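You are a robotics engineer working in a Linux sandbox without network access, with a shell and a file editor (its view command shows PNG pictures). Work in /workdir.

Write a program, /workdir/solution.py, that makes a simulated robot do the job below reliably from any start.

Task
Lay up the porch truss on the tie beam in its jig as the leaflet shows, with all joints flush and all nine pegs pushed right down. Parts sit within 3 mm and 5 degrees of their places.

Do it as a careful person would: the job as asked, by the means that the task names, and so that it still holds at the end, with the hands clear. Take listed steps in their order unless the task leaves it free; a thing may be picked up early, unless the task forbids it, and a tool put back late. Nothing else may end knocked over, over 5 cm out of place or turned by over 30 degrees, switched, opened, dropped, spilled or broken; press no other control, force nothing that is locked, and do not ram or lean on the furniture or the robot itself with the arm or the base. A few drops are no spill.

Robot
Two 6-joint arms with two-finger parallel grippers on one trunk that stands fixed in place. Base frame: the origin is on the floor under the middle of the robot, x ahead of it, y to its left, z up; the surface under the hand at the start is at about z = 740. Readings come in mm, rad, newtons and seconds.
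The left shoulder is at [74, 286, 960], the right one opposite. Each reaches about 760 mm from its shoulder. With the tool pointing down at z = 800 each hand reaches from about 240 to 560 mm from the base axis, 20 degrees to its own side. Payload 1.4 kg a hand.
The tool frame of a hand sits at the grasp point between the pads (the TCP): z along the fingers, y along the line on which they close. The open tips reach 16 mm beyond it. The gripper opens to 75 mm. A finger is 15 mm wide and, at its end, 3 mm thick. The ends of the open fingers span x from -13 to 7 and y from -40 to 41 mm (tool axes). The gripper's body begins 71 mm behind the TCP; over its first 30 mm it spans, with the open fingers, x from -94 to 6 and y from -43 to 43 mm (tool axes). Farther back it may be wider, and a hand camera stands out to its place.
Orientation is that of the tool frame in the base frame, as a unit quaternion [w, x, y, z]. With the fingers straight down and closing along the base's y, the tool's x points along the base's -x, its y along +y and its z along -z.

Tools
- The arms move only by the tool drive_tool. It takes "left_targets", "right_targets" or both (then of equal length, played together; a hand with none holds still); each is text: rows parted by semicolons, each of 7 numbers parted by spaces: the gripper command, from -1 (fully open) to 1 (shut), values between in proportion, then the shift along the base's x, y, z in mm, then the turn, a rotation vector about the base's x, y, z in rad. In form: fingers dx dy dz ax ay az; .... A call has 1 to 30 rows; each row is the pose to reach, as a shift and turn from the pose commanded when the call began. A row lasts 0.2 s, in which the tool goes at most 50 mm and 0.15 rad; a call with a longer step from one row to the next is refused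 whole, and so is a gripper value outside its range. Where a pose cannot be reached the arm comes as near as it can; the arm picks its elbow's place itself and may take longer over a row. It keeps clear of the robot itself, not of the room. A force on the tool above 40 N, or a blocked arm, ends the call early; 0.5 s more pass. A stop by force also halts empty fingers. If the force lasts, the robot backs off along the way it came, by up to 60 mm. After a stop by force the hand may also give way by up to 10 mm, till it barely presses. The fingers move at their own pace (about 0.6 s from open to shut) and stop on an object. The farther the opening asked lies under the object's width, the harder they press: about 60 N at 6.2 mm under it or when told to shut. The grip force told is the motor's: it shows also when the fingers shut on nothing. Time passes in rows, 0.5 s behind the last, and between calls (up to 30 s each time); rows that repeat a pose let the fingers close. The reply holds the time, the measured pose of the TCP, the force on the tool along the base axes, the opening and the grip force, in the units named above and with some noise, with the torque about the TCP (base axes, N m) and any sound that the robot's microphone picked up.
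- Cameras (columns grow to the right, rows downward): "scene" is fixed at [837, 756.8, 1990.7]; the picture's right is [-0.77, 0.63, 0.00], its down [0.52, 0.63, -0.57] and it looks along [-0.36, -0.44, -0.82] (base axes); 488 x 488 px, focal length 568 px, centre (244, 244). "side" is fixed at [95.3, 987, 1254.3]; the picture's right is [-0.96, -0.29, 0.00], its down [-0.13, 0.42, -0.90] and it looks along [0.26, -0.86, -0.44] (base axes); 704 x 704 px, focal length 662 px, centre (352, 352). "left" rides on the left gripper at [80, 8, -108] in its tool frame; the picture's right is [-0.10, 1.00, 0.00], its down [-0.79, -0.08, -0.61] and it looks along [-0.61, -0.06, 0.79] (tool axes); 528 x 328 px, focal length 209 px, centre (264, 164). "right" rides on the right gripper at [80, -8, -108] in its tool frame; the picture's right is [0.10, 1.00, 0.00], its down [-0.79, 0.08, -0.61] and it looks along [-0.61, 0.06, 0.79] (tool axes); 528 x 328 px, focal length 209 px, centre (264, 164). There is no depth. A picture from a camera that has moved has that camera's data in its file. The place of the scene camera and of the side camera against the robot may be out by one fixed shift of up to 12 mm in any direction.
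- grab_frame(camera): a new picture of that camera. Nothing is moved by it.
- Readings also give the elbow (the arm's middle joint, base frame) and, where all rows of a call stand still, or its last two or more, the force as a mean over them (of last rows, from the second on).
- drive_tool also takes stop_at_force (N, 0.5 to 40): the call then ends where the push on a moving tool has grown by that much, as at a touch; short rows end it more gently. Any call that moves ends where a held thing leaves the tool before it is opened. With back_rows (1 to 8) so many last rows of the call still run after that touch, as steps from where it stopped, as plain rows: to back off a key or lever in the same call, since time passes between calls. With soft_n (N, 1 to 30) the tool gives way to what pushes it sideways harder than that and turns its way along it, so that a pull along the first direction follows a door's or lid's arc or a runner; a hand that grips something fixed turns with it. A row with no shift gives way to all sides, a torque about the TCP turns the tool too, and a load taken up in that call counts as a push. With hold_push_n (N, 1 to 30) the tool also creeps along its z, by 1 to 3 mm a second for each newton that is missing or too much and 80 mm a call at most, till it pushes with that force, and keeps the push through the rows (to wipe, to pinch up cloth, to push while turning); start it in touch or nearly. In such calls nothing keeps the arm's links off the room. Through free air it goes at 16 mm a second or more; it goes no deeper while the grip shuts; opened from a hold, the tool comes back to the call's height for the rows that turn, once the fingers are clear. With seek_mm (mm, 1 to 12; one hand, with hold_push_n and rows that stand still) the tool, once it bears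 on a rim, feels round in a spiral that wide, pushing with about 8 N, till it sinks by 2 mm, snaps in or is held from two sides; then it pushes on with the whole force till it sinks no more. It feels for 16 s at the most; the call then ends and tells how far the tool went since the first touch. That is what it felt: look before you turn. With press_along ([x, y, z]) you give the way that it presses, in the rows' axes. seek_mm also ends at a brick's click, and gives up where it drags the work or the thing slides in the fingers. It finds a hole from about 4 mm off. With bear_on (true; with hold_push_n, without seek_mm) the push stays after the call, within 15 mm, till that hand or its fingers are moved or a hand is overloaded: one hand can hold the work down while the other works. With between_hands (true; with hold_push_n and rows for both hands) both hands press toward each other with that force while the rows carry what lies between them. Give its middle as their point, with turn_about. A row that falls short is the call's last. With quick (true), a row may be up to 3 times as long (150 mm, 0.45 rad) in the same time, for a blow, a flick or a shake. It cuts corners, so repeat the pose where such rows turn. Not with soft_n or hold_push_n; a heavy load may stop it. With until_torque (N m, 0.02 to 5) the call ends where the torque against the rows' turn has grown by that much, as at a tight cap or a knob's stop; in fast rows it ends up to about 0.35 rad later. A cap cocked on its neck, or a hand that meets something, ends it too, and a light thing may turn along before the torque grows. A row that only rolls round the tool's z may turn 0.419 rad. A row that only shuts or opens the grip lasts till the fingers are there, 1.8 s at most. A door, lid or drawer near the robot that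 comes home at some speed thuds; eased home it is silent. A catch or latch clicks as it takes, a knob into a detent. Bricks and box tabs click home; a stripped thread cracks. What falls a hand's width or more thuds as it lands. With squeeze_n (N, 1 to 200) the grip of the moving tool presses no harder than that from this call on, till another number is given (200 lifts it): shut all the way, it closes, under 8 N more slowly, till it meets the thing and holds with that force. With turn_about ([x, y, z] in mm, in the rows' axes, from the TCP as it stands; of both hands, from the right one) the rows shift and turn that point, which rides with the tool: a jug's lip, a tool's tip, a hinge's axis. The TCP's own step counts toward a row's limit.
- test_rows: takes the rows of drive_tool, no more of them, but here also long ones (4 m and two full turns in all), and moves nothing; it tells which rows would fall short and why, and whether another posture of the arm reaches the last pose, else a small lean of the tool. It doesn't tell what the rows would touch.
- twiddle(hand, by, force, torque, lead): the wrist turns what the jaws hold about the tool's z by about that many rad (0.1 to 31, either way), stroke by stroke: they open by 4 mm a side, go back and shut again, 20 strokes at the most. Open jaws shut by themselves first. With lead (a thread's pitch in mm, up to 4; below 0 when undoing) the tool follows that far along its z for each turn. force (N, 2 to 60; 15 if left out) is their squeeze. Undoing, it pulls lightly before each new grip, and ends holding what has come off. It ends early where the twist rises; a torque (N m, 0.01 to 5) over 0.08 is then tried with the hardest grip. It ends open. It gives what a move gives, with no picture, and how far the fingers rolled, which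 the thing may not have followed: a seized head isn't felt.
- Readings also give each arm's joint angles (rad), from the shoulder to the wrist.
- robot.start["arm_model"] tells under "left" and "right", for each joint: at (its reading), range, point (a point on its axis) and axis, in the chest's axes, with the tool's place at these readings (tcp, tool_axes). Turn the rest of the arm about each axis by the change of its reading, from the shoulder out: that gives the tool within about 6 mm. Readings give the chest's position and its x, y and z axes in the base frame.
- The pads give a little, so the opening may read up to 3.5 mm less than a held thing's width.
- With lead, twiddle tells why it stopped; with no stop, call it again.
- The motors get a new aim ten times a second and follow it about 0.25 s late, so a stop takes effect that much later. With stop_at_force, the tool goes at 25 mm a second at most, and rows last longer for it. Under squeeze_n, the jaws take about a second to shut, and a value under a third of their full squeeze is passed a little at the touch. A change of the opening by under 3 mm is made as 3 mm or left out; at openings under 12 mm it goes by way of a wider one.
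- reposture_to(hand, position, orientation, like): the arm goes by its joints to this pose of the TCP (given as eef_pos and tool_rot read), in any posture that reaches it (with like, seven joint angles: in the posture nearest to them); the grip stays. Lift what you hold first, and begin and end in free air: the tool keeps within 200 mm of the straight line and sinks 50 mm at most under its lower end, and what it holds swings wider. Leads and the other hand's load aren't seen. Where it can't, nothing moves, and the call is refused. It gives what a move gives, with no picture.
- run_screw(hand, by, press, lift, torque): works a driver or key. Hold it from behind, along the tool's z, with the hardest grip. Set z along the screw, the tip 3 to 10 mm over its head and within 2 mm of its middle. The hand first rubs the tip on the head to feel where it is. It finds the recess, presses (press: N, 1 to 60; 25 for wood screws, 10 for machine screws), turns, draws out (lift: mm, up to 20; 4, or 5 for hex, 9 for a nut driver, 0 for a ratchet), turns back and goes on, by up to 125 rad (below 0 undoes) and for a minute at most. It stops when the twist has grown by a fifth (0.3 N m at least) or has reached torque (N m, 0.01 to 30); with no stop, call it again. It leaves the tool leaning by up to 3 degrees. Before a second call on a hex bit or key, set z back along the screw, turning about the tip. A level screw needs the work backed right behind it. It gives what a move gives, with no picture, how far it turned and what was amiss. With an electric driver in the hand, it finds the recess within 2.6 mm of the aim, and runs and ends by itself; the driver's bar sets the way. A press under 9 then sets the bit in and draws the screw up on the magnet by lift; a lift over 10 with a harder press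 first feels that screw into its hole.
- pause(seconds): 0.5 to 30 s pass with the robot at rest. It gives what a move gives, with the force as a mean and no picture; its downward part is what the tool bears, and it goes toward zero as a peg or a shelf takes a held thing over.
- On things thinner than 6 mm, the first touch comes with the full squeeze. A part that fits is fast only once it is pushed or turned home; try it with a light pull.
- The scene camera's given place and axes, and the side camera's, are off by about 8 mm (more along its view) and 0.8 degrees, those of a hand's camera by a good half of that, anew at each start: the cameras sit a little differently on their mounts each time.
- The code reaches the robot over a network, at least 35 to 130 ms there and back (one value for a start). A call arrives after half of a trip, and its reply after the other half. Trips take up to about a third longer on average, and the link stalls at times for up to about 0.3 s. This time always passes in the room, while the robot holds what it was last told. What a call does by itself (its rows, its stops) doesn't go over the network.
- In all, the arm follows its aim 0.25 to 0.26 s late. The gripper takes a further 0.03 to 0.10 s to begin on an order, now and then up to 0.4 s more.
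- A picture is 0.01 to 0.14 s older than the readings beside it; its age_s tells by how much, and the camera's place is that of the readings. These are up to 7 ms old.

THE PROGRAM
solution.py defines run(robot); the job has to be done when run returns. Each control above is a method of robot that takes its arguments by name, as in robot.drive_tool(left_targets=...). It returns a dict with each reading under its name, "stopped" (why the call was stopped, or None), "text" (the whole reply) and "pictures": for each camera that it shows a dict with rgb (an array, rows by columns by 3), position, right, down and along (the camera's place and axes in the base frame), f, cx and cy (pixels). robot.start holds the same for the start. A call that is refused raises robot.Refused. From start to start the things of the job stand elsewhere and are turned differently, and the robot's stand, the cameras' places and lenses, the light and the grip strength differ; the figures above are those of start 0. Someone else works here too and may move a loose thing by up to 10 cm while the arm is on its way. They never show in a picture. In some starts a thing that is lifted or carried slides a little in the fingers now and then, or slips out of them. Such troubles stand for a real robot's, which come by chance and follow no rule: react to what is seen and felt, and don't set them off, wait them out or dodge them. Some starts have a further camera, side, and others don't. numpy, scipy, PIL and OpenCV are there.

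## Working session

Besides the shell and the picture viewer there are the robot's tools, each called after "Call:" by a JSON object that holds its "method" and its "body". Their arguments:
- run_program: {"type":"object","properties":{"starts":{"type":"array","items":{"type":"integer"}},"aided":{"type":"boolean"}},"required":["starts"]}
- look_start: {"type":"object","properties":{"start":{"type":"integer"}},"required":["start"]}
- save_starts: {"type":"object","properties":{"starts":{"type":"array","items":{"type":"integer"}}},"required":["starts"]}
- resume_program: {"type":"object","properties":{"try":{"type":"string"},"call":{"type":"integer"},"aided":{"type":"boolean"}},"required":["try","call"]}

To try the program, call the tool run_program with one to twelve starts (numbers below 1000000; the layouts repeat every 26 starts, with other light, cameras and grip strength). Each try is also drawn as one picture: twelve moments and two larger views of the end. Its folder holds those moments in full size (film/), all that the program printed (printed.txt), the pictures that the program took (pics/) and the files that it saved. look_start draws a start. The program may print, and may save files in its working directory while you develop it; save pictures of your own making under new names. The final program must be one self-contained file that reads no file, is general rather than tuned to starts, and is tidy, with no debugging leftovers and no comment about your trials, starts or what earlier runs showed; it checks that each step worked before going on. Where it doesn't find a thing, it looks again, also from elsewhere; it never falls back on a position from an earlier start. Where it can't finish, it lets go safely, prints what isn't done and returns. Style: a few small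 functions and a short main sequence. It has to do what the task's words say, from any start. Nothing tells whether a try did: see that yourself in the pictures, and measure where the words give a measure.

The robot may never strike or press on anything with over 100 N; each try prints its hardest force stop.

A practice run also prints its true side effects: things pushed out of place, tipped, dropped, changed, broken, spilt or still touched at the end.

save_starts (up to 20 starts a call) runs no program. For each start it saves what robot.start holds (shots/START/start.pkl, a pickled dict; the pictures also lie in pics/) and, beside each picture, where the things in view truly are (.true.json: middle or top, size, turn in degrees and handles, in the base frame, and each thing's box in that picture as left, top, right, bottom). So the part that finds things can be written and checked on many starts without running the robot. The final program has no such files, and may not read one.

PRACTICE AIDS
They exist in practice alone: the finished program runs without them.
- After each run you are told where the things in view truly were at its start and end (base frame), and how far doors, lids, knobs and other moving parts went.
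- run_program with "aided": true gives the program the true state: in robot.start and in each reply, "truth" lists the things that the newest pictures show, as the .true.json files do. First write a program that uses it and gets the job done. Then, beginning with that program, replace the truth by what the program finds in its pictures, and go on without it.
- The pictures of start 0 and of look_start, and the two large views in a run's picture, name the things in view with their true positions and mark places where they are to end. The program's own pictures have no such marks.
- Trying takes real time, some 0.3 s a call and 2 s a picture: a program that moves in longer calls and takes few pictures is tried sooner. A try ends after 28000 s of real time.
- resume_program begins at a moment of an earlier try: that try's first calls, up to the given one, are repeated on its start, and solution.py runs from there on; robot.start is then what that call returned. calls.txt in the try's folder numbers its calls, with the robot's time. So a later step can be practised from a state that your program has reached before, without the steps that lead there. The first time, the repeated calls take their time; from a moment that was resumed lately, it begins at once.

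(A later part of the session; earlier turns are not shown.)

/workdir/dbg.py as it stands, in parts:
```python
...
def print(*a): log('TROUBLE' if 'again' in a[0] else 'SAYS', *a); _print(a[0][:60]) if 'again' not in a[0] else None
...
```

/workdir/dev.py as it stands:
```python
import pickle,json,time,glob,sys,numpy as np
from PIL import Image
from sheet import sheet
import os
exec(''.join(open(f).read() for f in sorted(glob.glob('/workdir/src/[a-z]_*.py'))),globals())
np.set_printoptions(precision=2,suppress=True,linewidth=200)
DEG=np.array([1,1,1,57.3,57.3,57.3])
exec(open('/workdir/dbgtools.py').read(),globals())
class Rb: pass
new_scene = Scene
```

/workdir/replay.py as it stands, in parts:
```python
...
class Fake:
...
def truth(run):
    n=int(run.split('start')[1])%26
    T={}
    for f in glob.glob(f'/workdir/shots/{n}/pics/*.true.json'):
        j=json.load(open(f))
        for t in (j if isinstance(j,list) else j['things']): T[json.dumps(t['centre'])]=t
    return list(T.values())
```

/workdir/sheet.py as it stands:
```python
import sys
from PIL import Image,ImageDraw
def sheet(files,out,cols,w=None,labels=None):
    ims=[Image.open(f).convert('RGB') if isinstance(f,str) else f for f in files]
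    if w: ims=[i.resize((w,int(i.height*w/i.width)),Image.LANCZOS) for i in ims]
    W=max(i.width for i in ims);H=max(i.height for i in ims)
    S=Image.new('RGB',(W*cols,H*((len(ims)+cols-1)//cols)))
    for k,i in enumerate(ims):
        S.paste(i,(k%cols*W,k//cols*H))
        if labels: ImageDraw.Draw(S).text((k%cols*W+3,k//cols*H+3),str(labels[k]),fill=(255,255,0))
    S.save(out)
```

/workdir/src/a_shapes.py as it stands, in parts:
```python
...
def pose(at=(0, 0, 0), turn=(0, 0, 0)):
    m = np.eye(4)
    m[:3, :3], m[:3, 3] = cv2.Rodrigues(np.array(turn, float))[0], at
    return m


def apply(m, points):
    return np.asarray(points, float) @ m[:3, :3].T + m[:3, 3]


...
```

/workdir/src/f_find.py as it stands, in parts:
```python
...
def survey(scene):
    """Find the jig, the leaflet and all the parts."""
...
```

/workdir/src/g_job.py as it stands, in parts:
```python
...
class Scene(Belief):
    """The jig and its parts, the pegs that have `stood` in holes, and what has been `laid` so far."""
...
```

Call:
{"method": "run_program", "body": {"starts": [107,109,104,105,106,108,110,116,117,119,121,123]}}

```text
start 107: the program ran to its end; ended at 759 s after 454 calls; force stops 0; side effects: none; picture: runs/028_start107/film.png
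truly, at the start (base frame, mm): wide king post middle [451.0, 363.0, 755.0], turned -1.0 degrees; long rafter middle [509.0, 144.0, 755.0], turned 132.0 degrees; long rafter middle [460.0, -296.0, 755.0], turned -131.0 degrees; red strut middle [236.0, -541.0, 755.0], turned -114.0 degrees; red strut middle [466.0, -533.0, 755.0], turned -14.0 degrees; dovetailed cleat middle [578.0, 249.0, 755.0], turned -67.0 degrees; dovetailed cleat middle [446.0, 440.0, 755.0], turned -95.0 degrees; short peg middle [547.0, -259.0, 775.0], turned -128.0 degrees; short peg middle [524.0, -287.0, 775.0], turned -128.0 degrees; short peg middle [502.0, -315.0, 775.0], turned -128.0 degrees; short peg middle [575.0, -281.0, 775.0], turned -128.0 degrees; short peg middle [553.0, -309.0, 775.0], turned -128.0 degrees; short peg middle [530.0, -337.0, 775.0], turned -128.0 degrees; short peg middle [603.0, -303.0, 775.0], turned -128.0 degrees; short peg middle [581.0, -332.0, 775.0], turned -128.0 degrees; short peg middle [559.0, -360.0, 775.0], turned -128.0 degrees
truly, at the end (base frame, mm): wide king post middle [404.0, -60.0, 764.0], turned 0.0 degrees; long rafter middle [388.0, 68.0, 764.0], turned 135.0 degrees; long rafter middle [388.0, -187.0, 764.0], turned -135.0 degrees; red strut middle [383.0, -13.0, 764.0], turned 45.0 degrees; red strut middle [383.0, -106.0, 764.0], turned -45.0 degrees; dovetailed cleat middle [397.0, -214.0, 764.0], turned -135.0 degrees; dovetailed cleat middle [397.0, 95.0, 764.0], turned -43.0 degrees; short peg middle [501.0, -75.0, 776.0], turned -131.0 degrees; short peg middle [426.0, -149.0, 776.0], turned 162.0 degrees; short peg middle [285.0, -290.0, 777.0], turned 96.0 degrees; short peg middle [501.0, -46.0, 776.0], turned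 -85.0 degrees; short peg middle [285.0, -60.0, 777.0], turned -174.0 degrees; short peg middle [351.0, -74.0, 776.0], turned -40.0 degrees; short peg middle [285.0, 170.0, 777.0], turned -61.0 degrees; short peg middle [425.0, 30.0, 777.0], turned -62.0 degrees; short peg middle [351.0, -46.0, 776.0], turned 119.0 degrees
The truss is laid up and pegged.

start 109: the program ran to its end; ended at 6439 s after 1434 calls; force stops 0; side effects: none; picture: runs/028_start109/film.png
truly, at the start (base frame, mm): wide king post middle [321.0, 524.0, 755.0], turned -172.0 degrees; long rafter middle [431.0, 291.0, 755.0], turned 133.0 degrees; long rafter middle [413.0, -156.0, 755.0], turned -127.0 degrees; red strut middle [553.0, -405.0, 755.0], turned 143.0 degrees; red strut middle [234.0, -471.0, 755.0], turned 165.0 degrees; dovetailed cleat middle [420.0, 405.0, 755.0], turned -103.0 degrees; dovetailed cleat middle [537.0, 373.0, 755.0], turned -105.0 degrees; short peg middle [462.0, -173.0, 775.0], turned -66.0 degrees; short peg middle [476.0, -206.0, 775.0], turned -66.0 degrees; short peg middle [491.0, -238.0, 775.0], turned -66.0 degrees; short peg middle [495.0, -158.0, 775.0], turned -66.0 degrees; short peg middle [509.0, -191.0, 775.0], turned -66.0 degrees; short peg middle [524.0, -224.0, 775.0], turned -66.0 degrees; short peg middle [528.0, -144.0, 775.0], turned -66.0 degrees; short peg middle [542.0, -177.0, 775.0], turned -66.0 degrees; short peg middle [557.0, -209.0, 775.0], turned -66.0 degrees
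truly, at the end (base frame, mm): wide king post middle [354.0, 90.0, 764.0], turned 0.0 degrees; long rafter middle [338.0, 217.0, 764.0], turned 135.0 degrees; long rafter middle [338.0, -38.0, 764.0], turned -135.0 degrees; red strut middle [334.0, 136.0, 764.0], turned 46.0 degrees; red strut middle [234.0, -471.0, 755.0], turned 165.0 degrees; dovetailed cleat middle [420.0, 405.0, 755.0], turned -103.0 degrees; dovetailed cleat middle [537.0, 373.0, 755.0], turned -105.0 degrees; short peg middle [462.0, -173.0, 775.0], turned -66.0 degrees; short peg middle [476.0, -206.0, 775.0], turned -66.0 degrees; short peg middle [491.0, -238.0, 775.0], turned -66.0 degrees; short peg middle [495.0, -158.0, 775.0], turned -66.0 degrees; short peg middle [509.0, -191.0, 775.0], turned -66.0 degrees; short peg middle [524.0, -224.0, 775.0], turned -66.0 degrees; short peg middle [528.0, -144.0, 775.0], turned -66.0 degrees; short peg middle [542.0, -177.0, 775.0], turned -66.0 degrees; short peg middle [557.0, -209.0, 775.0], turned -66.0 degrees
Trying again, as there is no way to bring the right strut to its place.
Trying again, as there is no way to bring the right strut to its place.
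Trying again, as the right strut is not where it was.
Trying again, as there is no way to bring the right strut to its place.
Trying again, as there is no way to bring the right strut to its place.
Trying again, as there is no way to bring the right strut to its place.
Trying again, as there is no way to bring the right strut to its place.
Trying again, as there is no way to bring the right strut to its place.
Trying again, as there is no way to bring the right strut to its place.
Trying again, as there is no way to bring the right strut to its place.
Not finished, as the right strut could not be laid. Not laid: right strut, cleat, cleat, peg, peg, peg, peg, peg, peg, peg, peg, peg.

start 104: the program ran to its end; ended at 1116 s after 554 calls; force stops 0; side effects: none; picture: runs/028_start104/film.png
truly, at the start (base frame, mm): wide king post middle [384.0, 485.0, 755.0], turned 13.0 degrees; long rafter middle [419.0, 242.0, 755.0], turned 135.0 degrees; long rafter middle [416.0, -165.0, 755.0], turned -135.0 degrees; red strut middle [249.0, -359.0, 755.0], turned 2.0 degrees; red strut middle [274.0, -534.0, 755.0], turned 18.0 degrees; dovetailed cleat middle [434.0, 322.0, 755.0], turned -106.0 degrees; dovetailed cleat middle [524.0, 271.0, 755.0], turned -56.0 degrees; short peg middle [476.0, -278.0, 775.0], turned -109.0 degrees; short peg middle [465.0, -312.0, 775.0], turned -109.0 degrees; short peg middle [453.0, -346.0, 775.0], turned -109.0 degrees; short peg middle [510.0, -289.0, 775.0], turned -109.0 degrees; short peg middle [499.0, -324.0, 775.0], turned -109.0 degrees; short peg middle [487.0, -358.0, 775.0], turned -109.0 degrees; short peg middle [544.0, -301.0, 775.0], turned -109.0 degrees; short peg middle [533.0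, -335.0, 775.0], turned -109.0 degrees; short peg middle [521.0, -369.0, 775.0], turned -109.0 degrees
truly, at the end (base frame, mm): wide king post middle [354.0, 40.0, 764.0], turned 0.0 degrees; long rafter middle [338.0, 167.0, 764.0], turned 135.0 degrees; long rafter middle [337.0, -87.0, 764.0], turned -135.0 degrees; red strut middle [333.0, 86.0, 764.0], turned 45.0 degrees; red strut middle [332.0, -6.0, 764.0], turned -45.0 degrees; dovetailed cleat middle [347.0, 194.0, 764.0], turned -44.0 degrees; dovetailed cleat middle [346.0, -115.0, 764.0], turned -136.0 degrees; short peg middle [450.0, 26.0, 776.0], turned 117.0 degrees; short peg middle [375.0, -49.0, 777.0], turned 5.0 degrees; short peg middle [235.0, -190.0, 777.0], turned -128.0 degrees; short peg middle [451.0, 54.0, 776.0], turned -63.0 degrees; short peg middle [235.0, 40.0, 776.0], turned -41.0 degrees; short peg middle [300.0, 26.0, 777.0], turned -17.0 degrees; short peg middle [235.0, 270.0, 777.0], turned 117.0 degrees; short peg middle [376.0, 129.0, 777.0], turned -63.0 degrees; short peg middle [301.0, 54.0, 777.0], turned 139.0 degrees
The truss is laid up and pegged.

start 105: the program ran to its end; ended at 828 s after 471 calls; force stops 0; side effects: none; picture: runs/028_start105/film.png
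truly, at the start (base frame, mm): wide king post middle [416.0, 464.0, 755.0], turned -30.0 degrees; long rafter middle [466.0, 144.0, 755.0], turned 135.0 degrees; long rafter middle [466.0, -265.0, 755.0], turned -135.0 degrees; red strut middle [322.0, -472.0, 755.0], turned 15.0 degrees; red strut middle [288.0, -570.0, 755.0], turned -171.0 degrees; dovetailed cleat middle [434.0, 254.0, 755.0], turned -59.0 degrees; dovetailed cleat middle [565.0, 238.0, 755.0], turned -122.0 degrees; short peg middle [524.0, -360.0, 775.0], turned -84.0 degrees; short peg middle [528.0, -396.0, 775.0], turned -84.0 degrees; short peg middle [531.0, -432.0, 775.0], turned -84.0 degrees; short peg middle [560.0, -357.0, 775.0], turned -84.0 degrees; short peg middle [563.0, -393.0, 775.0], turned -84.0 degrees; short peg middle [567.0, -428.0, 775.0], turned -84.0 degrees; short peg middle [596.0, -353.0, 775.0], turned -84.0 degrees; short peg middle [599.0, -389.0, 775.0], turned -84.0 degrees; short peg middle [603.0, -425.0, 775.0], turned -84.0 degrees
truly, at the end (base frame, mm): wide king post middle [404.0, -60.0, 764.0], turned 0.0 degrees; long rafter middle [388.0, 67.0, 764.0], turned 135.0 degrees; long rafter middle [387.0, -188.0, 764.0], turned -135.0 degrees; red strut middle [383.0, -13.0, 764.0], turned 45.0 degrees; red strut middle [382.0, -106.0, 764.0], turned -45.0 degrees; dovetailed cleat middle [397.0, 94.0, 764.0], turned -45.0 degrees; dovetailed cleat middle [397.0, -215.0, 764.0], turned -136.0 degrees; short peg middle [285.0, -291.0, 776.0], turned -86.0 degrees; short peg middle [425.0, -149.0, 776.0], turned 139.0 degrees; short peg middle [500.0, -75.0, 776.0], turned -85.0 degrees; short peg middle [350.0, -74.0, 776.0], turned -18.0 degrees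; short peg middle [285.0, -60.0, 777.0], turned 141.0 degrees; short peg middle [351.0, -46.0, 776.0], turned -15.0 degrees; short peg middle [501.0, -46.0, 777.0], turned -15.0 degrees; short peg middle [426.0, 29.0, 777.0], turned 9.0 degrees; short peg middle [285.0, 170.0, 776.0], turned 10.0 degrees
Trying again, as the cleat is not where it was.
Trying again, as the peg rack is not where it was.
The truss is laid up and pegged.

start 106: the program ran to its end; ended at 964 s after 509 calls; force stops 0; side effects: none; picture: runs/028_start106/film.png
truly, at the start (base frame, mm): wide king post middle [353.0, 278.0, 755.0], turned 8.0 degrees; long rafter middle [423.0, 21.0, 755.0], turned 133.0 degrees; long rafter middle [416.0, -365.0, 755.0], turned -135.0 degrees; red strut middle [426.0, -631.0, 755.0], turned -109.0 degrees; red strut middle [287.0, -631.0, 755.0], turned 105.0 degrees; dovetailed cleat middle [447.0, 183.0, 755.0], turned -96.0 degrees; dovetailed cleat middle [463.0, 112.0, 755.0], turned -88.0 degrees; short peg middle [516.0, -474.0, 775.0], turned -96.0 degrees; short peg middle [513.0, -509.0, 775.0], turned -96.0 degrees; short peg middle [509.0, -545.0, 775.0], turned -96.0 degrees; short peg middle [552.0, -477.0, 775.0], turned -96.0 degrees; short peg middle [548.0, -513.0, 775.0], turned -96.0 degrees; short peg middle [545.0, -549.0, 775.0], turned -96.0 degrees; short peg middle [588.0, -481.0, 775.0], turned -96.0 degrees; short peg middle [584.0, -517.0, 775.0], turned -96.0 degrees; short peg middle [580.0, -553.0, 775.0], turned -96.0 degrees
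truly, at the end (base frame, mm): wide king post middle [354.0, -160.0, 764.0], turned 0.0 degrees; long rafter middle [338.0, -33.0, 764.0], turned 135.0 degrees; long rafter middle [338.0, -287.0, 764.0], turned -135.0 degrees; red strut middle [333.0, -114.0, 764.0], turned 45.0 degrees; red strut middle [333.0, -207.0, 764.0], turned -45.0 degrees; dovetailed cleat middle [348.0, -6.0, 764.0], turned -45.0 degrees; dovetailed cleat middle [347.0, -314.0, 764.0], turned -134.0 degrees; short peg middle [235.0, -390.0, 777.0], turned -51.0 degrees; short peg middle [376.0, -250.0, 776.0], turned -4.0 degrees; short peg middle [301.0, -174.0, 776.0], turned 16.0 degrees; short peg middle [451.0, -174.0, 776.0], turned -6.0 degrees; short peg middle [235.0, -160.0, 777.0], turned 39.0 degrees; short peg middle [451.0, -146.0, 776.0], turned -123.0 degrees; short peg middle [301.0, -146.0, 777.0], turned 12.0 degrees; short peg middle [376.0, -71.0, 777.0], turned -28.0 degrees; short peg middle [235.0, 70.0, 776.0], turned 39.0 degrees
Trying again, as the left strut is not where it was.
The truss is laid up and pegged.

start 108: the program ran to its end; ended at 1007 s after 533 calls; force stops 0; side effects: none; picture: runs/028_start108/film.png
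truly, at the start (base frame, mm): wide king post middle [414.0, 294.0, 755.0], turned -1.0 degrees; long rafter middle [516.0, 94.0, 755.0], turned 135.0 degrees; long rafter middle [526.0, -300.0, 755.0], turned -137.0 degrees; red strut middle [355.0, -652.0, 755.0], turned 56.0 degrees; red strut middle [519.0, -581.0, 755.0], turned 176.0 degrees; dovetailed cleat middle [586.0, 199.0, 755.0], turned -120.0 degrees; dovetailed cleat middle [468.0, 385.0, 755.0], turned 63.0 degrees; short peg middle [528.0, -434.0, 775.0], turned -77.0 degrees; short peg middle [536.0, -469.0, 775.0], turned -77.0 degrees; short peg middle [544.0, -505.0, 775.0], turned -77.0 degrees; short peg middle [563.0, -426.0, 775.0], turned -77.0 degrees; short peg middle [571.0, -461.0, 775.0], turned -77.0 degrees; short peg middle [579.0, -497.0, 775.0], turned -77.0 degrees; short peg middle [599.0, -418.0, 775.0], turned -77.0 degrees; short peg middle [607.0, -453.0, 775.0], turned -77.0 degrees; short peg middle [615.0, -489.0, 775.0], turned -77.0 degrees
truly, at the end (base frame, mm): wide king post middle [454.0, -110.0, 764.0], turned 0.0 degrees; long rafter middle [437.0, 17.0, 764.0], turned 135.0 degrees; long rafter middle [438.0, -237.0, 764.0], turned -135.0 degrees; red strut middle [432.0, -64.0, 764.0], turned 45.0 degrees; red strut middle [433.0, -156.0, 764.0], turned -45.0 degrees; dovetailed cleat middle [447.0, -265.0, 764.0], turned -136.0 degrees; dovetailed cleat middle [447.0, 44.0, 764.0], turned -46.0 degrees; short peg middle [335.0, -341.0, 777.0], turned -77.0 degrees; short peg middle [476.0, -199.0, 777.0], turned 125.0 degrees; short peg middle [401.0, -124.0, 777.0], turned 12.0 degrees; short peg middle [551.0, -124.0, 776.0], turned -55.0 degrees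; short peg middle [335.0, -110.0, 777.0], turned -98.0 degrees; short peg middle [401.0, -96.0, 777.0], turned -99.0 degrees; short peg middle [551.0, -96.0, 777.0], turned -53.0 degrees; short peg middle [475.0, -20.0, 776.0], turned -78.0 degrees; short peg middle [334.0, 120.0, 777.0], turned -31.0 degrees
Trying again, as the peg has slid in the fingers.
Trying again, as the peg rack is not where it was.
The truss is laid up and pegged.

start 110: the program ran to its end; ended at 1156 s after 557 calls; force stops 0; side effects: none; picture: runs/028_start110/film.png
truly, at the start (base frame, mm): wide king post middle [457.0, 433.0, 755.0], turned 2.0 degrees; long rafter middle [436.0, 154.0, 755.0], turned 140.0 degrees; long rafter middle [430.0, -268.0, 755.0], turned -139.0 degrees; red strut middle [229.0, -461.0, 755.0], turned -11.0 degrees; red strut middle [378.0, -571.0, 755.0], turned 5.0 degrees; dovetailed cleat middle [433.0, 353.0, 755.0], turned 171.0 degrees; dovetailed cleat middle [474.0, 227.0, 755.0], turned -82.0 degrees; short peg middle [424.0, -406.0, 775.0], turned -115.0 degrees; short peg middle [408.0, -439.0, 775.0], turned -115.0 degrees; short peg middle [393.0, -472.0, 775.0], turned -115.0 degrees; short peg middle [456.0, -421.0, 775.0], turned -115.0 degrees; short peg middle [441.0, -454.0, 775.0], turned -115.0 degrees; short peg middle [426.0, -487.0, 775.0], turned -115.0 degrees; short peg middle [489.0, -436.0, 775.0], turned -115.0 degrees; short peg middle [474.0, -469.0, 775.0], turned -115.0 degrees; short peg middle [459.0, -502.0, 775.0], turned -115.0 degrees
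truly, at the end (base frame, mm): wide king post middle [354.0, -61.0, 764.0], turned 0.0 degrees; long rafter middle [338.0, 66.0, 764.0], turned 135.0 degrees; long rafter middle [337.0, -188.0, 764.0], turned -135.0 degrees; red strut middle [333.0, -14.0, 764.0], turned 45.0 degrees; red strut middle [333.0, -108.0, 764.0], turned -45.0 degrees; dovetailed cleat middle [348.0, 93.0, 764.0], turned -46.0 degrees; dovetailed cleat middle [347.0, -216.0, 764.0], turned -137.0 degrees; short peg middle [301.0, -75.0, 777.0], turned -136.0 degrees; short peg middle [376.0, -150.0, 776.0], turned -93.0 degrees; short peg middle [234.0, -291.0, 776.0], turned 156.0 degrees; short peg middle [301.0, -46.0, 776.0], turned -91.0 degrees; short peg middle [235.0, -60.0, 777.0], turned -69.0 degrees; short peg middle [451.0, -75.0, 776.0], turned -114.0 degrees; short peg middle [235.0, 170.0, 777.0], turned -24.0 degrees; short peg middle [376.0, 28.0, 777.0], turned -91.0 degrees; short peg middle [451.0, -47.0, 776.0], turned -91.0 degrees
Trying again, as the king post is not where it was.
The truss is laid up and pegged.

start 116: the program ran to its end; ended at 785 s after 453 calls; force stops 0; side effects: none; picture: runs/028_start116/film.png
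truly, at the start (base frame, mm): wide king post middle [415.0, 366.0, 755.0], turned 1.0 degrees; long rafter middle [446.0, 119.0, 755.0], turned 126.0 degrees; long rafter middle [421.0, -258.0, 755.0], turned -133.0 degrees; red strut middle [223.0, -507.0, 755.0], turned -11.0 degrees; red strut middle [487.0, -569.0, 755.0], turned 88.0 degrees; dovetailed cleat middle [244.0, 484.0, 755.0], turned 93.0 degrees; dovetailed cleat middle [472.0, 270.0, 755.0], turned -71.0 degrees; short peg middle [414.0, -362.0, 775.0], turned -63.0 degrees; short peg middle [431.0, -394.0, 775.0], turned -63.0 degrees; short peg middle [447.0, -426.0, 775.0], turned -63.0 degrees; short peg middle [447.0, -345.0, 775.0], turned -63.0 degrees; short peg middle [463.0, -378.0, 775.0], turned -63.0 degrees; short peg middle [479.0, -410.0, 775.0], turned -63.0 degrees; short peg middle [479.0, -329.0, 775.0], turned -63.0 degrees; short peg middle [495.0, -361.0, 775.0], turned -63.0 degrees; short peg middle [511.0, -393.0, 775.0], turned -63.0 degrees
truly, at the end (base frame, mm): wide king post middle [354.0, -60.0, 764.0], turned 0.0 degrees; long rafter middle [338.0, 67.0, 764.0], turned 135.0 degrees; long rafter middle [338.0, -188.0, 764.0], turned -135.0 degrees; red strut middle [333.0, -14.0, 764.0], turned 45.0 degrees; red strut middle [333.0, -107.0, 764.0], turned -45.0 degrees; dovetailed cleat middle [347.0, 94.0, 764.0], turned -44.0 degrees; dovetailed cleat middle [347.0, -215.0, 764.0], turned -136.0 degrees; short peg middle [235.0, -291.0, 776.0], turned -22.0 degrees; short peg middle [376.0, -150.0, 777.0], turned -64.0 degrees; short peg middle [301.0, -74.0, 776.0], turned -64.0 degrees; short peg middle [451.0, -75.0, 777.0], turned -132.0 degrees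; short peg middle [235.0, -60.0, 777.0], turned -41.0 degrees; short peg middle [301.0, -46.0, 777.0], turned -40.0 degrees; short peg middle [451.0, -46.0, 777.0], turned 71.0 degrees; short peg middle [375.0, 29.0, 776.0], turned 30.0 degrees; short peg middle [235.0, 170.0, 777.0], turned 22.0 degrees
The truss is laid up and pegged.

start 117: the program ran to its end; ended at 899 s after 473 calls; force stops 0; side effects: none; picture: runs/028_start117/film.png
truly, at the start (base frame, mm): wide king post middle [373.0, 335.0, 755.0], turned 6.0 degrees; long rafter middle [421.0, 110.0, 755.0], turned 136.0 degrees; long rafter middle [416.0, -315.0, 755.0], turned -135.0 degrees; red strut middle [329.0, -533.0, 755.0], turned 17.0 degrees; red strut middle [432.0, -624.0, 755.0], turned -170.0 degrees; dovetailed cleat middle [422.0, 204.0, 755.0], turned -84.0 degrees; dovetailed cleat middle [522.0, 103.0, 755.0], turned -67.0 degrees; short peg middle [579.0, -368.0, 775.0], turned -126.0 degrees; short peg middle [558.0, -397.0, 775.0], turned -126.0 degrees; short peg middle [537.0, -426.0, 775.0], turned -126.0 degrees; short peg middle [609.0, -389.0, 775.0], turned -126.0 degrees; short peg middle [587.0, -418.0, 775.0], turned -126.0 degrees; short peg middle [566.0, -447.0, 775.0], turned -126.0 degrees; short peg middle [638.0, -410.0, 775.0], turned -126.0 degrees; short peg middle [617.0, -439.0, 775.0], turned -126.0 degrees; short peg middle [595.0, -468.0, 775.0], turned -126.0 degrees
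truly, at the end (base frame, mm): wide king post middle [354.0, -110.0, 764.0], turned 0.0 degrees; long rafter middle [337.0, 17.0, 764.0], turned 135.0 degrees; long rafter middle [337.0, -238.0, 764.0], turned -135.0 degrees; red strut middle [332.0, -64.0, 764.0], turned 45.0 degrees; red strut middle [333.0, -157.0, 764.0], turned -45.0 degrees; dovetailed cleat middle [348.0, 44.0, 764.0], turned -46.0 degrees; dovetailed cleat middle [347.0, -264.0, 764.0], turned -134.0 degrees; short peg middle [450.0, -124.0, 777.0], turned -36.0 degrees; short peg middle [375.0, -200.0, 777.0], turned -127.0 degrees; short peg middle [234.0, -341.0, 776.0], turned -127.0 degrees; short peg middle [450.0, -96.0, 776.0], turned -127.0 degrees; short peg middle [235.0, -110.0, 776.0], turned -12.0 degrees; short peg middle [300.0, -124.0, 777.0], turned -36.0 degrees; short peg middle [235.0, 120.0, 776.0], turned 10.0 degrees; short peg middle [375.0, -21.0, 776.0], turned -149.0 degrees; short peg middle [300.0, -96.0, 776.0], turned -60.0 degrees
The truss is laid up and pegged.

start 119: the program ran to its end; ended at 893 s after 481 calls; force stops 0; side effects: none; picture: runs/028_start119/film.png
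truly, at the start (base frame, mm): wide king post middle [375.0, 278.0, 755.0], turned -8.0 degrees; long rafter middle [412.0, 53.0, 755.0], turned 132.0 degrees; long rafter middle [416.0, -365.0, 755.0], turned -135.0 degrees; red strut middle [234.0, -576.0, 755.0], turned -1.0 degrees; red strut middle [264.0, -674.0, 755.0], turned 29.0 degrees; dovetailed cleat middle [411.0, 172.0, 755.0], turned -104.0 degrees; dovetailed cleat middle [521.0, 118.0, 755.0], turned -113.0 degrees; short peg middle [428.0, -505.0, 775.0], turned -57.0 degrees; short peg middle [447.0, -535.0, 775.0], turned -57.0 degrees; short peg middle [467.0, -566.0, 775.0], turned -57.0 degrees; short peg middle [458.0, -486.0, 775.0], turned -57.0 degrees; short peg middle [478.0, -516.0, 775.0], turned -57.0 degrees; short peg middle [497.0, -546.0, 775.0], turned -57.0 degrees; short peg middle [488.0, -466.0, 775.0], turned -57.0 degrees; short peg middle [508.0, -496.0, 775.0], turned -57.0 degrees; short peg middle [527.0, -526.0, 775.0], turned -57.0 degrees
truly, at the end (base frame, mm): wide king post middle [354.0, -160.0, 764.0], turned 0.0 degrees; long rafter middle [338.0, -33.0, 764.0], turned 135.0 degrees; long rafter middle [338.0, -288.0, 764.0], turned -135.0 degrees; red strut middle [333.0, -114.0, 764.0], turned 45.0 degrees; red strut middle [333.0, -206.0, 764.0], turned -46.0 degrees; dovetailed cleat middle [348.0, -7.0, 764.0], turned -47.0 degrees; dovetailed cleat middle [348.0, -315.0, 764.0], turned -135.0 degrees; short peg middle [235.0, -391.0, 777.0], turned -125.0 degrees; short peg middle [451.0, -174.0, 776.0], turned -103.0 degrees; short peg middle [452.0, -146.0, 776.0], turned 33.0 degrees; short peg middle [376.0, -250.0, 777.0], turned -140.0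 degrees; short peg middle [236.0, -160.0, 776.0], turned -58.0 degrees; short peg middle [376.0, -71.0, 776.0], turned 33.0 degrees; short peg middle [302.0, -174.0, 777.0], turned -126.0 degrees; short peg middle [301.0, -146.0, 777.0], turned -102.0 degrees; short peg middle [235.0, 70.0, 776.0], turned 55.0 degrees
Trying again, as the king post is not where it was.
The truss is laid up and pegged.

start 121: the program ran to its end; ended at 799 s after 449 calls; force stops 0; side effects: none; picture: runs/028_start121/film.png
truly, at the start (base frame, mm): wide king post middle [351.0, 382.0, 755.0], turned 6.0 degrees; long rafter middle [416.0, 145.0, 755.0], turned 135.0 degrees; long rafter middle [416.0, -265.0, 755.0], turned -135.0 degrees; red strut middle [238.0, -505.0, 755.0], turned 0.0 degrees; red strut middle [448.0, -597.0, 755.0], turned 26.0 degrees; dovetailed cleat middle [504.0, 272.0, 755.0], turned -91.0 degrees; dovetailed cleat middle [454.0, 212.0, 755.0], turned -93.0 degrees; short peg middle [462.0, -346.0, 775.0], turned -93.0 degrees; short peg middle [459.0, -382.0, 775.0], turned -93.0 degrees; short peg middle [457.0, -418.0, 775.0], turned -93.0 degrees; short peg middle [498.0, -349.0, 775.0], turned -93.0 degrees; short peg middle [495.0, -385.0, 775.0], turned -93.0 degrees; short peg middle [493.0, -420.0, 775.0], turned -93.0 degrees; short peg middle [533.0, -351.0, 775.0], turned -93.0 degrees; short peg middle [531.0, -387.0, 775.0], turned -93.0 degrees; short peg middle [529.0, -423.0, 775.0], turned -93.0 degrees
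truly, at the end (base frame, mm): wide king post middle [354.0, -60.0, 764.0], turned 0.0 degrees; long rafter middle [338.0, 67.0, 764.0], turned 135.0 degrees; long rafter middle [338.0, -188.0, 764.0], turned -135.0 degrees; red strut middle [333.0, -13.0, 764.0], turned 45.0 degrees; red strut middle [333.0, -107.0, 764.0], turned -46.0 degrees; dovetailed cleat middle [348.0, 95.0, 764.0], turned -46.0 degrees; dovetailed cleat middle [347.0, -215.0, 764.0], turned -136.0 degrees; short peg middle [235.0, -291.0, 776.0], turned -4.0 degrees; short peg middle [376.0, -150.0, 776.0], turned -50.0 degrees; short peg middle [451.0, -74.0, 776.0], turned -162.0 degrees; short peg middle [301.0, -74.0, 776.0], turned -162.0 degrees; short peg middle [235.0, -60.0, 777.0], turned -139.0 degrees; short peg middle [451.0, -46.0, 776.0], turned -26.0 degrees; short peg middle [301.0, -46.0, 776.0], turned 41.0 degrees; short peg middle [376.0, 30.0, 776.0], turned -26.0 degrees; short peg middle [235.0, 170.0, 777.0], turned 17.0 degrees
The truss is laid up and pegged.

start 123: the program ran to its end; ended at 835 s after 464 calls; force stops 0; side effects: none; picture: runs/028_start123/film.png
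truly, at the start (base frame, mm): wide king post middle [443.0, 428.0, 755.0], turned 17.0 degrees; long rafter middle [477.0, 145.0, 755.0], turned 131.0 degrees; long rafter middle [474.0, -254.0, 755.0], turned -135.0 degrees; red strut middle [308.0, -500.0, 755.0], turned -5.0 degrees; red strut middle [345.0, -576.0, 755.0], turned -2.0 degrees; dovetailed cleat middle [514.0, 273.0, 755.0], turned -120.0 degrees; dovetailed cleat middle [435.0, 295.0, 755.0], turned -111.0 degrees; short peg middle [447.0, -410.0, 775.0], turned -96.0 degrees; short peg middle [443.0, -446.0, 775.0], turned -96.0 degrees; short peg middle [439.0, -482.0, 775.0], turned -96.0 degrees; short peg middle [482.0, -414.0, 775.0], turned -96.0 degrees; short peg middle [478.0, -450.0, 775.0], turned -96.0 degrees; short peg middle [474.0, -486.0, 775.0], turned -96.0 degrees; short peg middle [518.0, -418.0, 775.0], turned -96.0 degrees; short peg middle [514.0, -454.0, 775.0], turned -96.0 degrees; short peg middle [510.0, -490.0, 775.0], turned -96.0 degrees
truly, at the end (base frame, mm): wide king post middle [404.0, -60.0, 764.0], turned 0.0 degrees; long rafter middle [388.0, 67.0, 764.0], turned 135.0 degrees; long rafter middle [388.0, -187.0, 764.0], turned -135.0 degrees; red strut middle [383.0, -14.0, 764.0], turned 45.0 degrees; red strut middle [383.0, -106.0, 764.0], turned -45.0 degrees; dovetailed cleat middle [397.0, -214.0, 764.0], turned -135.0 degrees; dovetailed cleat middle [398.0, 94.0, 764.0], turned -45.0 degrees; short peg middle [285.0, -290.0, 777.0], turned -21.0 degrees; short peg middle [426.0, -149.0, 776.0], turned -77.0 degrees; short peg middle [501.0, -74.0, 776.0], turned -98.0 degrees; short peg middle [351.0, -74.0, 777.0], turned -140.0 degrees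; short peg middle [285.0, -60.0, 776.0], turned -74.0 degrees; short peg middle [502.0, -46.0, 777.0], turned -30.0 degrees; short peg middle [351.0, -46.0, 777.0], turned -75.0 degrees; short peg middle [426.0, 29.0, 776.0], turned -52.0 degrees; short peg middle [285.0, 170.0, 776.0], turned -29.0 degrees
The truss is laid up and pegged.
```

View /workdir/runs/028_start109/film.png

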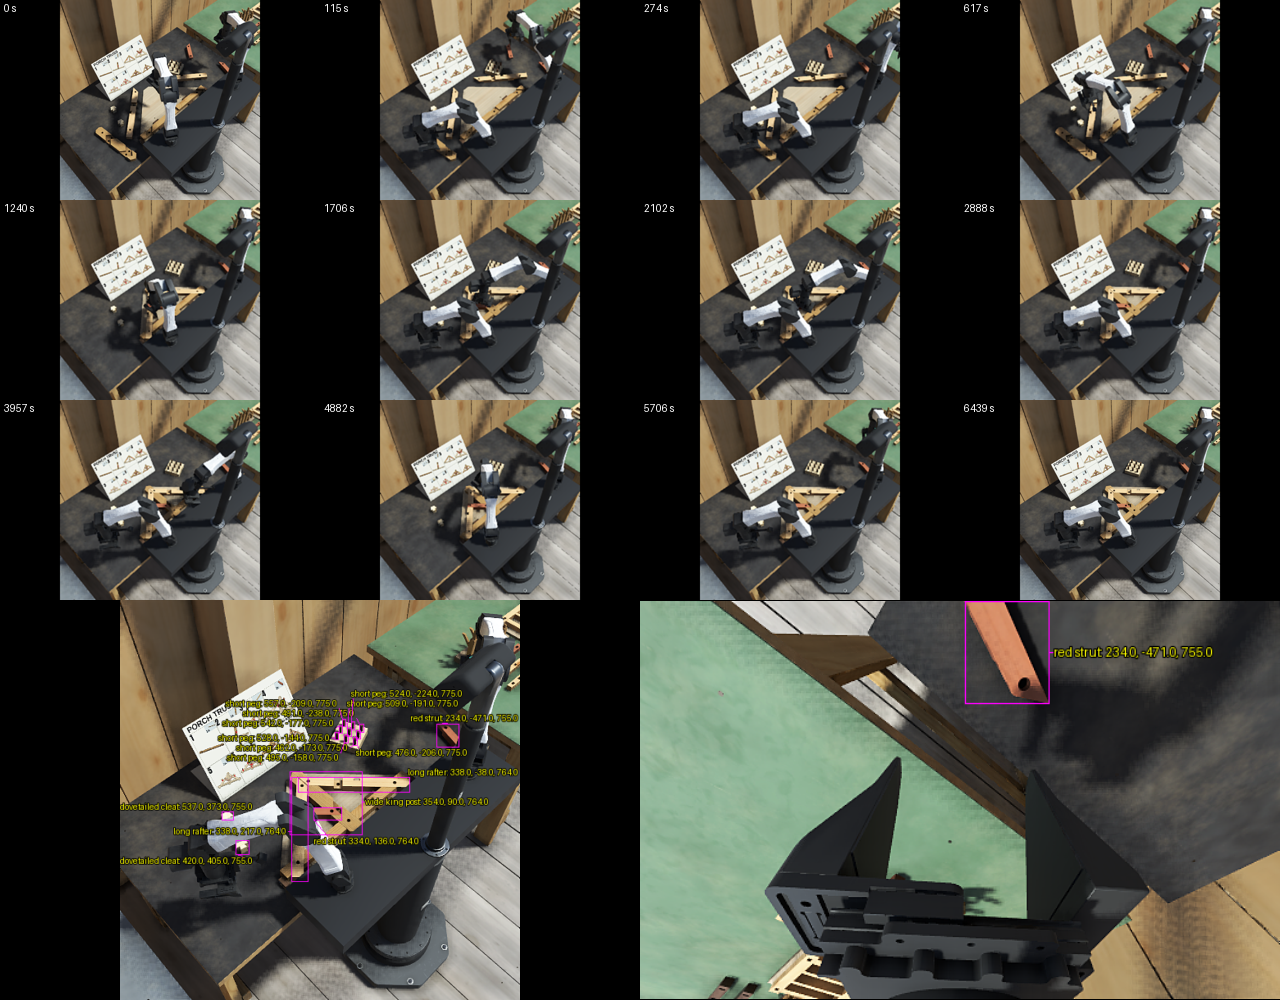

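```bash
cd /workdir; cat t19.py; echo ----; cat replay.py; echo ----; cat t22.py; ls runs/028_start109; ls runs/028_start109/pics | wc -l; du -sh runs/028_start109 runs
```

```text
"planning-only simulation on the saved layouts"
from dev import *
import dev
def jigpos(T):
    x,y=apply(T['rafterR'],(*on_rafter(146,0),15)*np.array([1,-1,1]))[:2]+(-181,205)
    return round((x-235)/50)*50+235,round((y-40)/50)*50+40
def layout(s,rng):
    rb=Rb();rb.start=pickle.load(open(f'shots/{s}/start.pkl','rb'));sc=new_scene(rb)
    T=truth_places(json.load(open(f'shots/{s}/pics/000_scene.true.json'))['things'])
    if len(T)<8: return None,None
    jp=jigpos(T);T['jig']=pose((*jp,749)); off=pose((*rng.normal(size=2)*(7,4),0))
    for t,n in zip(sc.things,('jig','rack','post','rafterL','rafterR','strutL','strutR','cleat0','cleat1')): sc.put(t,off@T[n],lying(1,.01))
    sc.stand_pegs()
    sc.leaflet=sc.jig.pose@pose((365+30*rng.random(),0,-9))
    for a in sc.arms: a.faults=rng.normal(size=17)*FAULT_DOUBT*.7
    return sc,jp
def fake_lay(sc,thing,seat):
    d=thing.name[0]+thing.name.split()[-1][:2]+':'
    for k in range(4):
        try: grip,stop=plan(sc,thing,seat)
        except Trouble: d+='FAIL'; stop=seat; grip=None
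        if grip: d+=grip.arm.name[0]+(f'/l{grip.lean}' if grip.lean>.4 or grip.lean<-.2 else '')+(f'/r{grip.roll}' if grip.roll else '')+('/end' if grip.width>40 and thing.shape is CLEAT else '')
        thing.pose=stop.place()
        if thing.shape is PEG: sc.stood[thing]=stop
        if stop is seat: break
        d+='>'
    else: d+='LOOP'
    sc.laid.append(thing)
    if 'FAIL' in d or 'LOOP' in d or '/r' in d or '/l0.6' in d or d.count('>')>1 or '/end' in d or 'COST' in d or ALL: OUT.append(d.replace('0.','.'))
    N[0]+=d.count('>')
_gi=Grip.__init__
def gi(self,*a): _gi(self,*a); self.lean,self.roll=a[-2:]
Grip.__init__=gi
if __name__=='__main__':
  ALL='-a' in sys.argv
  for s in [int(a) for a in sys.argv[1:] if a!='-a']:
    sc,jp=layout(s,np.random.default_rng(s+int(os.environ.get('SEED',0))))
    if sc is None: print(s,'missing'); continue
    OUT=[];N=[0];t0=time.time(); [fake_lay(sc,*q) for q in steps(sc)]; print(s,jp,'relays',N[0],' '.join(OUT),'%.0fs'%(time.time()-t0),flush=True)
----
from dev import *
import re
def log(*a): 
    if VERB: print(*[round(float(v),2) if isinstance(v,(float,np.floating)) else v for v in a])
import dev; VERB=0
def pic(f):
    d=json.load(open(f[:-4]+'.json')); d['rgb']=np.array(Image.open(f).convert('RGB')); return d
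class Fake:
    def __init__(s,run):
        st=pickle.load(open('/workdir/shots/'+run.split('start')[1]+'/start.pkl','rb'));s.q={}
        for a in('left','right'):
            fs=sorted(glob.glob(f'{run}/pics/*_{a}.png'),key=lambda f:int(os.path.basename(f).split('_')[0]));s.q[a]=fs[1:]
        s.start=st;s.last={}
    def grab_frame(s,camera):
        if s.q[camera]: s.last[camera]=s.q[camera].pop(0)
        return dict(pictures={camera:pic(s.last[camera])})
    def drive_tool(s,**k): return dict(s.start,stopped=None)
def truth(run):
    n=int(run.split('start')[1])%26
    T={}
    for f in glob.glob(f'/workdir/shots/{n}/pics/*.true.json'):
        j=json.load(open(f))
        for t in (j if isinstance(j,list) else j['things']): T[json.dumps(t['centre'])]=t
    return list(T.values())
----
import replay,dev; from replay import *
dev.travel=lambda *a:None
_s=dev.search
def se(*a):
    r=_s(*a); L.append(f'{r[1].name[:7]}:{r[0]:.2f}'+('T' if r[2][2,2]<.9999 else '')); return r
dev.search=se
for run in sys.argv[1:]:
    t0=time.time();rb=Fake(run); sc=Scene(rb); L=[]
    try: survey(sc)
    except Failure as e: print('FAILURE',e)
    print(run,int(time.time()-t0),'s',' '.join(L))
calls.txt
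film
film.png
pics
printed.txt
solution.py
762
95M	runs/028_start109
1.6G	runs
```

```bash
cd /workdir && sed -i "s#pickle.load(open('/workdir/shots/'+run.split('start')\[1\]+'/start.pkl','rb'))#pickle.load(open('/workdir/shots/%d/start.pkl'%(int(run.split('start')[1])%26),'rb'))#" replay.py && cat >> dev.py <<'E'
def heading(m): return np.arctan2(m[1, 0], m[0, 0])
E
cat > t28.py <<'E'
import replay,dev; from replay import *
dev.travel=lambda *a:None
_s=dev.search
def se(*a):
    r=_s(*a); print(r[1] and r[1].name,round(r[0],2),*((apply(r[2],r[1].shape.middle).round(),np.degrees(heading(r[2])).round(),r[2][2,:3]) if r[1] else ()),[os.path.basename(v)[:-4] for v in rb.last.values()],flush=True); return r
dev.search=se
for run in sys.argv[1:]:
    t0=time.time();rb=Fake(run); sc=Scene(rb)
    try: survey(sc)
    except Failure as e: print('FAILURE',e)
    print(run,int(time.time()-t0),'s', sc.jig.pose[:3,3], [a.faults[-3:] for a in sc.arms])
E
ls runs/028_start109/pics | head -8; timeout 560 python t28.py runs/028_start109
```

```text
000_left.json
000_left.png
000_right.json
000_right.png
000_scene.json
000_scene.png
000_side.json
000_side.png
king post 0.84 [323. 525. 755.] -172.0 [ 0. -0.  1.] ['029_left', '058_right']
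right rafter 0.88 [ 411. -169.  755.] 7.0 [ 0. -0.  1.] ['029_left', '058_right']
left rafter 0.75 [433. 306. 755.] -2.0 [-0.  0.  1.] ['029_left', '058_right']
peg rack 0.84 [ 505. -193.  756.] -157.0 [ 0. -0.  1.] ['029_left', '058_right']
left strut 0.89 [ 535. -414.  755.] 97.0 [-0. -0.  1.] ['029_left', '058_right']
left strut 0.92 [ 538. -410.  755.] 98.0 [0. 0. 1.] ['029_left', '067_right']
right strut 0.34 [ 225. -459.  850.] -150.0 [ 0.28 -0.22  0.94] ['029_left', '067_right']
right strut 0.27 [ 224. -473.  860.] -162.0 [ 0.16 -0.38  0.91] ['029_left', '074_right']
right strut 0.37 [ 198. -461.  866.] -152.0 [ 0.12 -0.43  0.89] ['029_left', '074_right']
right strut 0.2 [ 221. -470.  846.] 27.0 [-0.1   0.35  0.93] ['029_left', '079_right']
right strut 0.21 [ 251. -490.  755.] 29.0 [0. 0. 1.] ['029_left', '079_right']
right strut 0.42 [ 241. -487.  755.] 29.0 [ 0. -0.  1.] ['029_left', '102_right']
right strut 0.25 [213. 309. 770.] 131.0 [-0.07 -0.18  0.98] ['029_left', '102_right']
right strut 0.25 [210. 198. 771.] 130.0 [-0.   -0.22  0.98] ['086_left', '105_right']
right strut 0.28 [ 159. -596.  755.] 45.0 [-0. -0.  1.] ['086_left', '111_right']
right strut 0.28 [ 145. -608.  755.] 45.0 [ 0. -0.  1.] ['086_left', '117_right']
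right strut 0.23 [ 164. -619.  755.] 45.0 [ 0. -0.  1.] ['086_left', '117_right']
right strut 0.29 [ 152. -597.  755.] 45.0 [-0. -0.  1.] ['086_left', '122_right']
right strut 0.2 [ 281. -599.  755.] 45.0 [0. 0. 1.] ['086_left', '122_right']
right strut 0.22 [ 229. -590.  755.] -134.0 [-0. -0.  1.] ['086_left', '127_right']
right strut 0.19 [ 219. -483.  755.] -149.0 [0. 0. 1.] ['086_left', '127_right']
right strut 0.33 [ 194. -487.  755.] -147.0 [-0.  0.  1.] ['086_left', '134_right']
right strut 0.28 [ 252. -135.  783.] -60.0 [ 0.19 -0.26  0.95] ['086_left', '140_right']
right strut 0.31 [278. -83. 770.] 136.0 [0.26 0.16 0.95] ['088_left', '143_right']
right strut 0.23 [ 162. -600.  755.] 45.0 [-0.  0.  1.] ['088_left', '143_right']
None 0 ['088_left', '149_right']
right strut 0.28 [ 412. -107.  762.] 96.0 [ 0.23 -0.01  0.97] ['088_left', '149_right']
right strut 0.35 [405. -47. 759.] 87.0 [0.27 0.29 0.92] ['088_left', '157_right']
right strut 0.34 [274. -84. 774.] 144.0 [0.15 0.05 0.99] ['088_left', '157_right']
right strut 0.33 [258. -14. 783.] 135.0 [0.07 0.1  0.99] ['165_left', '157_right']
right strut 0.24 [ 237. -417.  852.] -148.0 [ 0.25 -0.15  0.96] ['177_left', '160_right']
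right strut 0.31 [ 249. -393.  755.] -149.0 [ 0. -0.  1.] ['177_left', '192_right']
right strut 0.23 [458. -24. 776.] -86.0 [0.28 0.28 0.92] ['177_left', '192_right']
right strut 0.3 [465. -39. 755.] 97.0 [0. 0. 1.] ['177_left', '206_right']
right strut 0.27 [447. 162. 764.] 175.0 [0. 0. 1.] ['177_left', '206_right']
right strut 0.45 [415. 226. 767.] 1.0 [-0.3  -0.24  0.92] ['184_left', '206_right']
right strut 0.43 [ 177. -255.  886.] 132.0 [0.21 0.21 0.95] ['184_left', '206_right']
right strut 0.38 [ 174. -159.  888.] 130.0 [0.22 0.21 0.95] ['201_left', '206_right']
right strut 0.49 [190. 241. 884.] 135.0 [0.2  0.22 0.96] ['212_left', '217_right']
right strut 0.42 [208. 171. 794.] -46.0 [0.19 0.23 0.95] ['223_left', '304_right']
right strut 0.43 [188. 206. 770.] -53.0 [0.34 0.39 0.85] ['223_left', '304_right']
right strut 0.46 [190. 167. 764.] -46.0 [0. 0. 1.] ['225_left', '306_right']
right strut 0.37 [189. -73. 771.] -50.0 [0.25 0.29 0.92] ['225_left', '306_right']
None 0 ['231_left', '306_right']
right strut 0.48 [184. -37. 769.] -50.0 [0.37 0.36 0.86] ['231_left', '306_right']
right strut 0.25 [220.  65. 857.] -137.0 [ 0.21 -0.21  0.96] ['238_left', '306_right']
right strut 0.57 [190. 240. 884.] 135.0 [0.2  0.22 0.96] ['242_left', '306_right']
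right strut 0.4 [205. 178. 780.] 138.0 [-0.15  0.16  0.97] ['246_left', '308_right']
right strut 0.44 [187. 203. 770.] -52.0 [0.35 0.39 0.85] ['246_left', '308_right']
right strut 0.37 [194. 207. 772.] -49.0 [0.04 0.27 0.96] ['250_left', '313_right']
right strut 0.37 [208. 268. 779.] 135.0 [-0.26  0.15  0.96] ['250_left', '313_right']
right strut 0.55 [210. 266. 796.] -38.0 [0.33 0.09 0.94] ['252_left', '315_right']
right strut 0.34 [208. 146. 796.] -51.0 [0.23 0.26 0.94] ['252_left', '315_right']
right strut 0.4 [228. 129. 792.] -48.0 [0.06 0.22 0.97] ['252_left', '329_right']
right strut 0.36 [379. 294. 779.] -2.0 [0.09 0.1  0.99] ['258_left', '329_right']
right strut 0.38 [365. 253. 766.] 167.0 [0.42 0.46 0.78] ['262_left', '329_right']
right strut 0.31 [486. 303. 767.] 93.0 [-0.4   0.35  0.85] ['262_left', '329_right']
right strut 0.36 [404. 310. 785.] -3.0 [0. 0. 1.] ['274_left', '329_right']
right strut 0.36 [428. 311. 764.] 168.0 [0.39 0.44 0.81] ['274_left', '329_right']
right strut 0.45 [403. 313. 785.] -3.0 [0. 0. 1.] ['278_left', '329_right']
right strut 0.3 [398. 274. 779.] -3.0 [0.09 0.1  0.99] ['278_left', '329_right']
right strut 0.24 [329. 253. 764.] 0.0 [-0.  0.  1.] ['285_left', '329_right']
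right strut 0.29 [ 575. -457.  785.] -2.0 [0.13 0.36 0.92] ['285_left', '334_right']
right strut 0.34 [ 506. -388.  782.] 5.0 [0.29 0.27 0.92] ['285_left', '342_right']
right strut 0.24 [ 479. -354.  773.] -175.0 [-0.25  0.28  0.93] ['285_left', '342_right']
None 0 ['285_left', '346_right']
right strut 0.29 [ 522. -393.  765.] 5.0 [0.29 0.28 0.91] ['285_left', '346_right']
None 0 ['285_left', '385_right']
right strut 0.28 [ 522. -347.  776.] -174.0 [0.25 0.26 0.93] ['285_left', '385_right']
None 0 ['285_left', '396_right']
right strut 0.28 [ 510. -385.  785.] 6.0 [0.18 0.21 0.96] ['285_left', '421_right']
None 0 ['285_left', '449_right']
right strut 0.27 [202. -96. 850.] -71.0 [ 0.19 -0.36  0.91] ['285_left', '449_right']
right strut 0.57 [201. -49. 759.] -49.0 [0.42 0.39 0.82] ['285_left', '474_right']
right strut 0.25 [ 602. -417.  771.] -159.0 [0.42 0.16 0.89] ['285_left', '474_right']
None 0 ['285_left', '480_right']
right strut 0.25 [ 586. -471.  778.] 2.0 [0.12 0.29 0.95] ['285_left', '480_right']
None 0 ['285_left', '506_right']
right strut 0.31 [214. -70. 794.] -45.0 [0. 0. 1.] ['287_left', '515_right']
right strut 0.29 [191. -80. 794.] -45.0 [0.08 0.07 0.99] ['355_left', '515_right']
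right strut 0.32 [193. -81. 788.] -51.0 [0.2  0.21 0.96] ['355_left', '515_right']
right strut 0.25 [ 200. -116.  787.] -47.0 [0.09 0.32 0.94] ['357_left', '517_right']
```

```bash
cd /workdir && cat > t29.py <<'E'
from replay import *
for s in range(26):
    T=truth(f'start{s}'); out=[]
    for t in T:
        a=np.radians(t['yaw']); c=np.array(t['centre'][:2]); u=np.array([np.cos(a),np.sin(a)]); v=np.array([-u[1],u[0]])
        P=np.array([c+u*t['size'][0]/2*i+v*t['size'][1]/2*j for i in np.linspace(-1,1,41) for j in(-1,1)])
        d=np.maximum(P[:,0]-168,abs(P[:,1])-455).min()
        if d<25: out.append(f"{t['name']} {t['centre'][:2]} yaw {t['yaw']} gap {d:.0f}")
    if out: print(s,'; '.join(sorted(set(out))))
E
python t29.py; for s in 52 58; do grep -A4 "== .*strut" runs/024_start$s/log.txt | grep -v want | cut -c1-150; grep search runs/024_start$s/log.txt | cut -c1-110; done
```

```text
0 red strut [249.0, -359.0] yaw 2.0 gap 1
2 wide king post [353.0, 278.0] yaw 8.0 gap 18
5 red strut [234.0, -471.0] yaw 165.0 gap -7; wide king post [321.0, 524.0] yaw -172.0 gap 19
6 red strut [229.0, -461.0] yaw -11.0 gap -14
12 red strut [222.0, -507.0] yaw -11.0 gap 22
17 wide king post [351.0, 381.0] yaw 6.0 gap 16
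24 wide king post [359.0, 279.0] yaw -6.0 gap 24
[144] == left strut right 30 -0.15 0 False [183.35 130.1  779.7 ] 3.41
[150]   off [-0.51  1.09  0.31  0.28 -0.24 -0.02] s 0.9
[151] closed 29.2
[159]   off [-0.75  0.35  0.51  0.4   0.04 -0.41] s 0.79 slid [ 0.08 -0.08 -0.21  0.04  0.48 -0.07]
--
[163] == left strut left 30 0.15 0 True [231.94  44.48 748.94] 0.97
[172]   off [-0.94 -0.26  0.87 -0.17  0.1  -0.02] s 0.73
[173] closed 29.2
[181]   off [ 0.75  0.85  0.24 -0.25 -0.24  0.38] s 0.88 slid [ 0.61 -0.07  0.12  0.3  -0.14  0.02]
--
[192] == right strut right 30 0.15 0 True [231.95  44.6  748.93] 0.97
[200]   off [ 0.69  0.53 -1.8   0.29 -0.15  0.44] s 0.83
[201] closed 29.2
[209]   off [-0.7  -0.2   0.81  0.27  0.47 -0.29] s 0.9 slid [ 0.37  0.03 -1.    0.26  0.51  0.5 ]
[139] == left strut right 30 -0.3 0 False [183.35 102.1  779.76] 4.51
[145]   off [-1.15  0.07 -1.03 -0.07  0.17 -0.  ] s 0.57
[146] closed 29.2
[154]   off [-0.53 -0.18  0.24 -0.02  0.03 -0.05] s 0.68 slid [-0.29 -0.04 -0.43  0.09  0.6   0.01]
--
[158] == left strut left 30 0.15 0 True [239.05 -56.13 748.94] 0.97
[167]   off [-0.68  0.44  0.25 -0.09 -0.27 -0.06] s 0.79
[168] closed 29.2
[176]   off [ 0.51  1.47 -0.56  0.19 -0.25  0.42] s 0.86 slid [-0.18 -0.07  0.24  0.2  -0.19  0.  ]
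--
[187] == right strut right 30 0.15 0 True [238.77 -55.92 748.93] 0.27
[195]   off [ 0.54 -0.38 -0.44  0.11  0.26  0.29] s 0.86
[196] closed 29.2
[204]   off [-0.55  0.59 -0.55  0.17  0.49 -0.15] s 0.91 slid [-0.51 -0.01 -1.42  0.24  0.5  -0.13]
```

View /workdir/runs/028_start109/pics/000_side.png

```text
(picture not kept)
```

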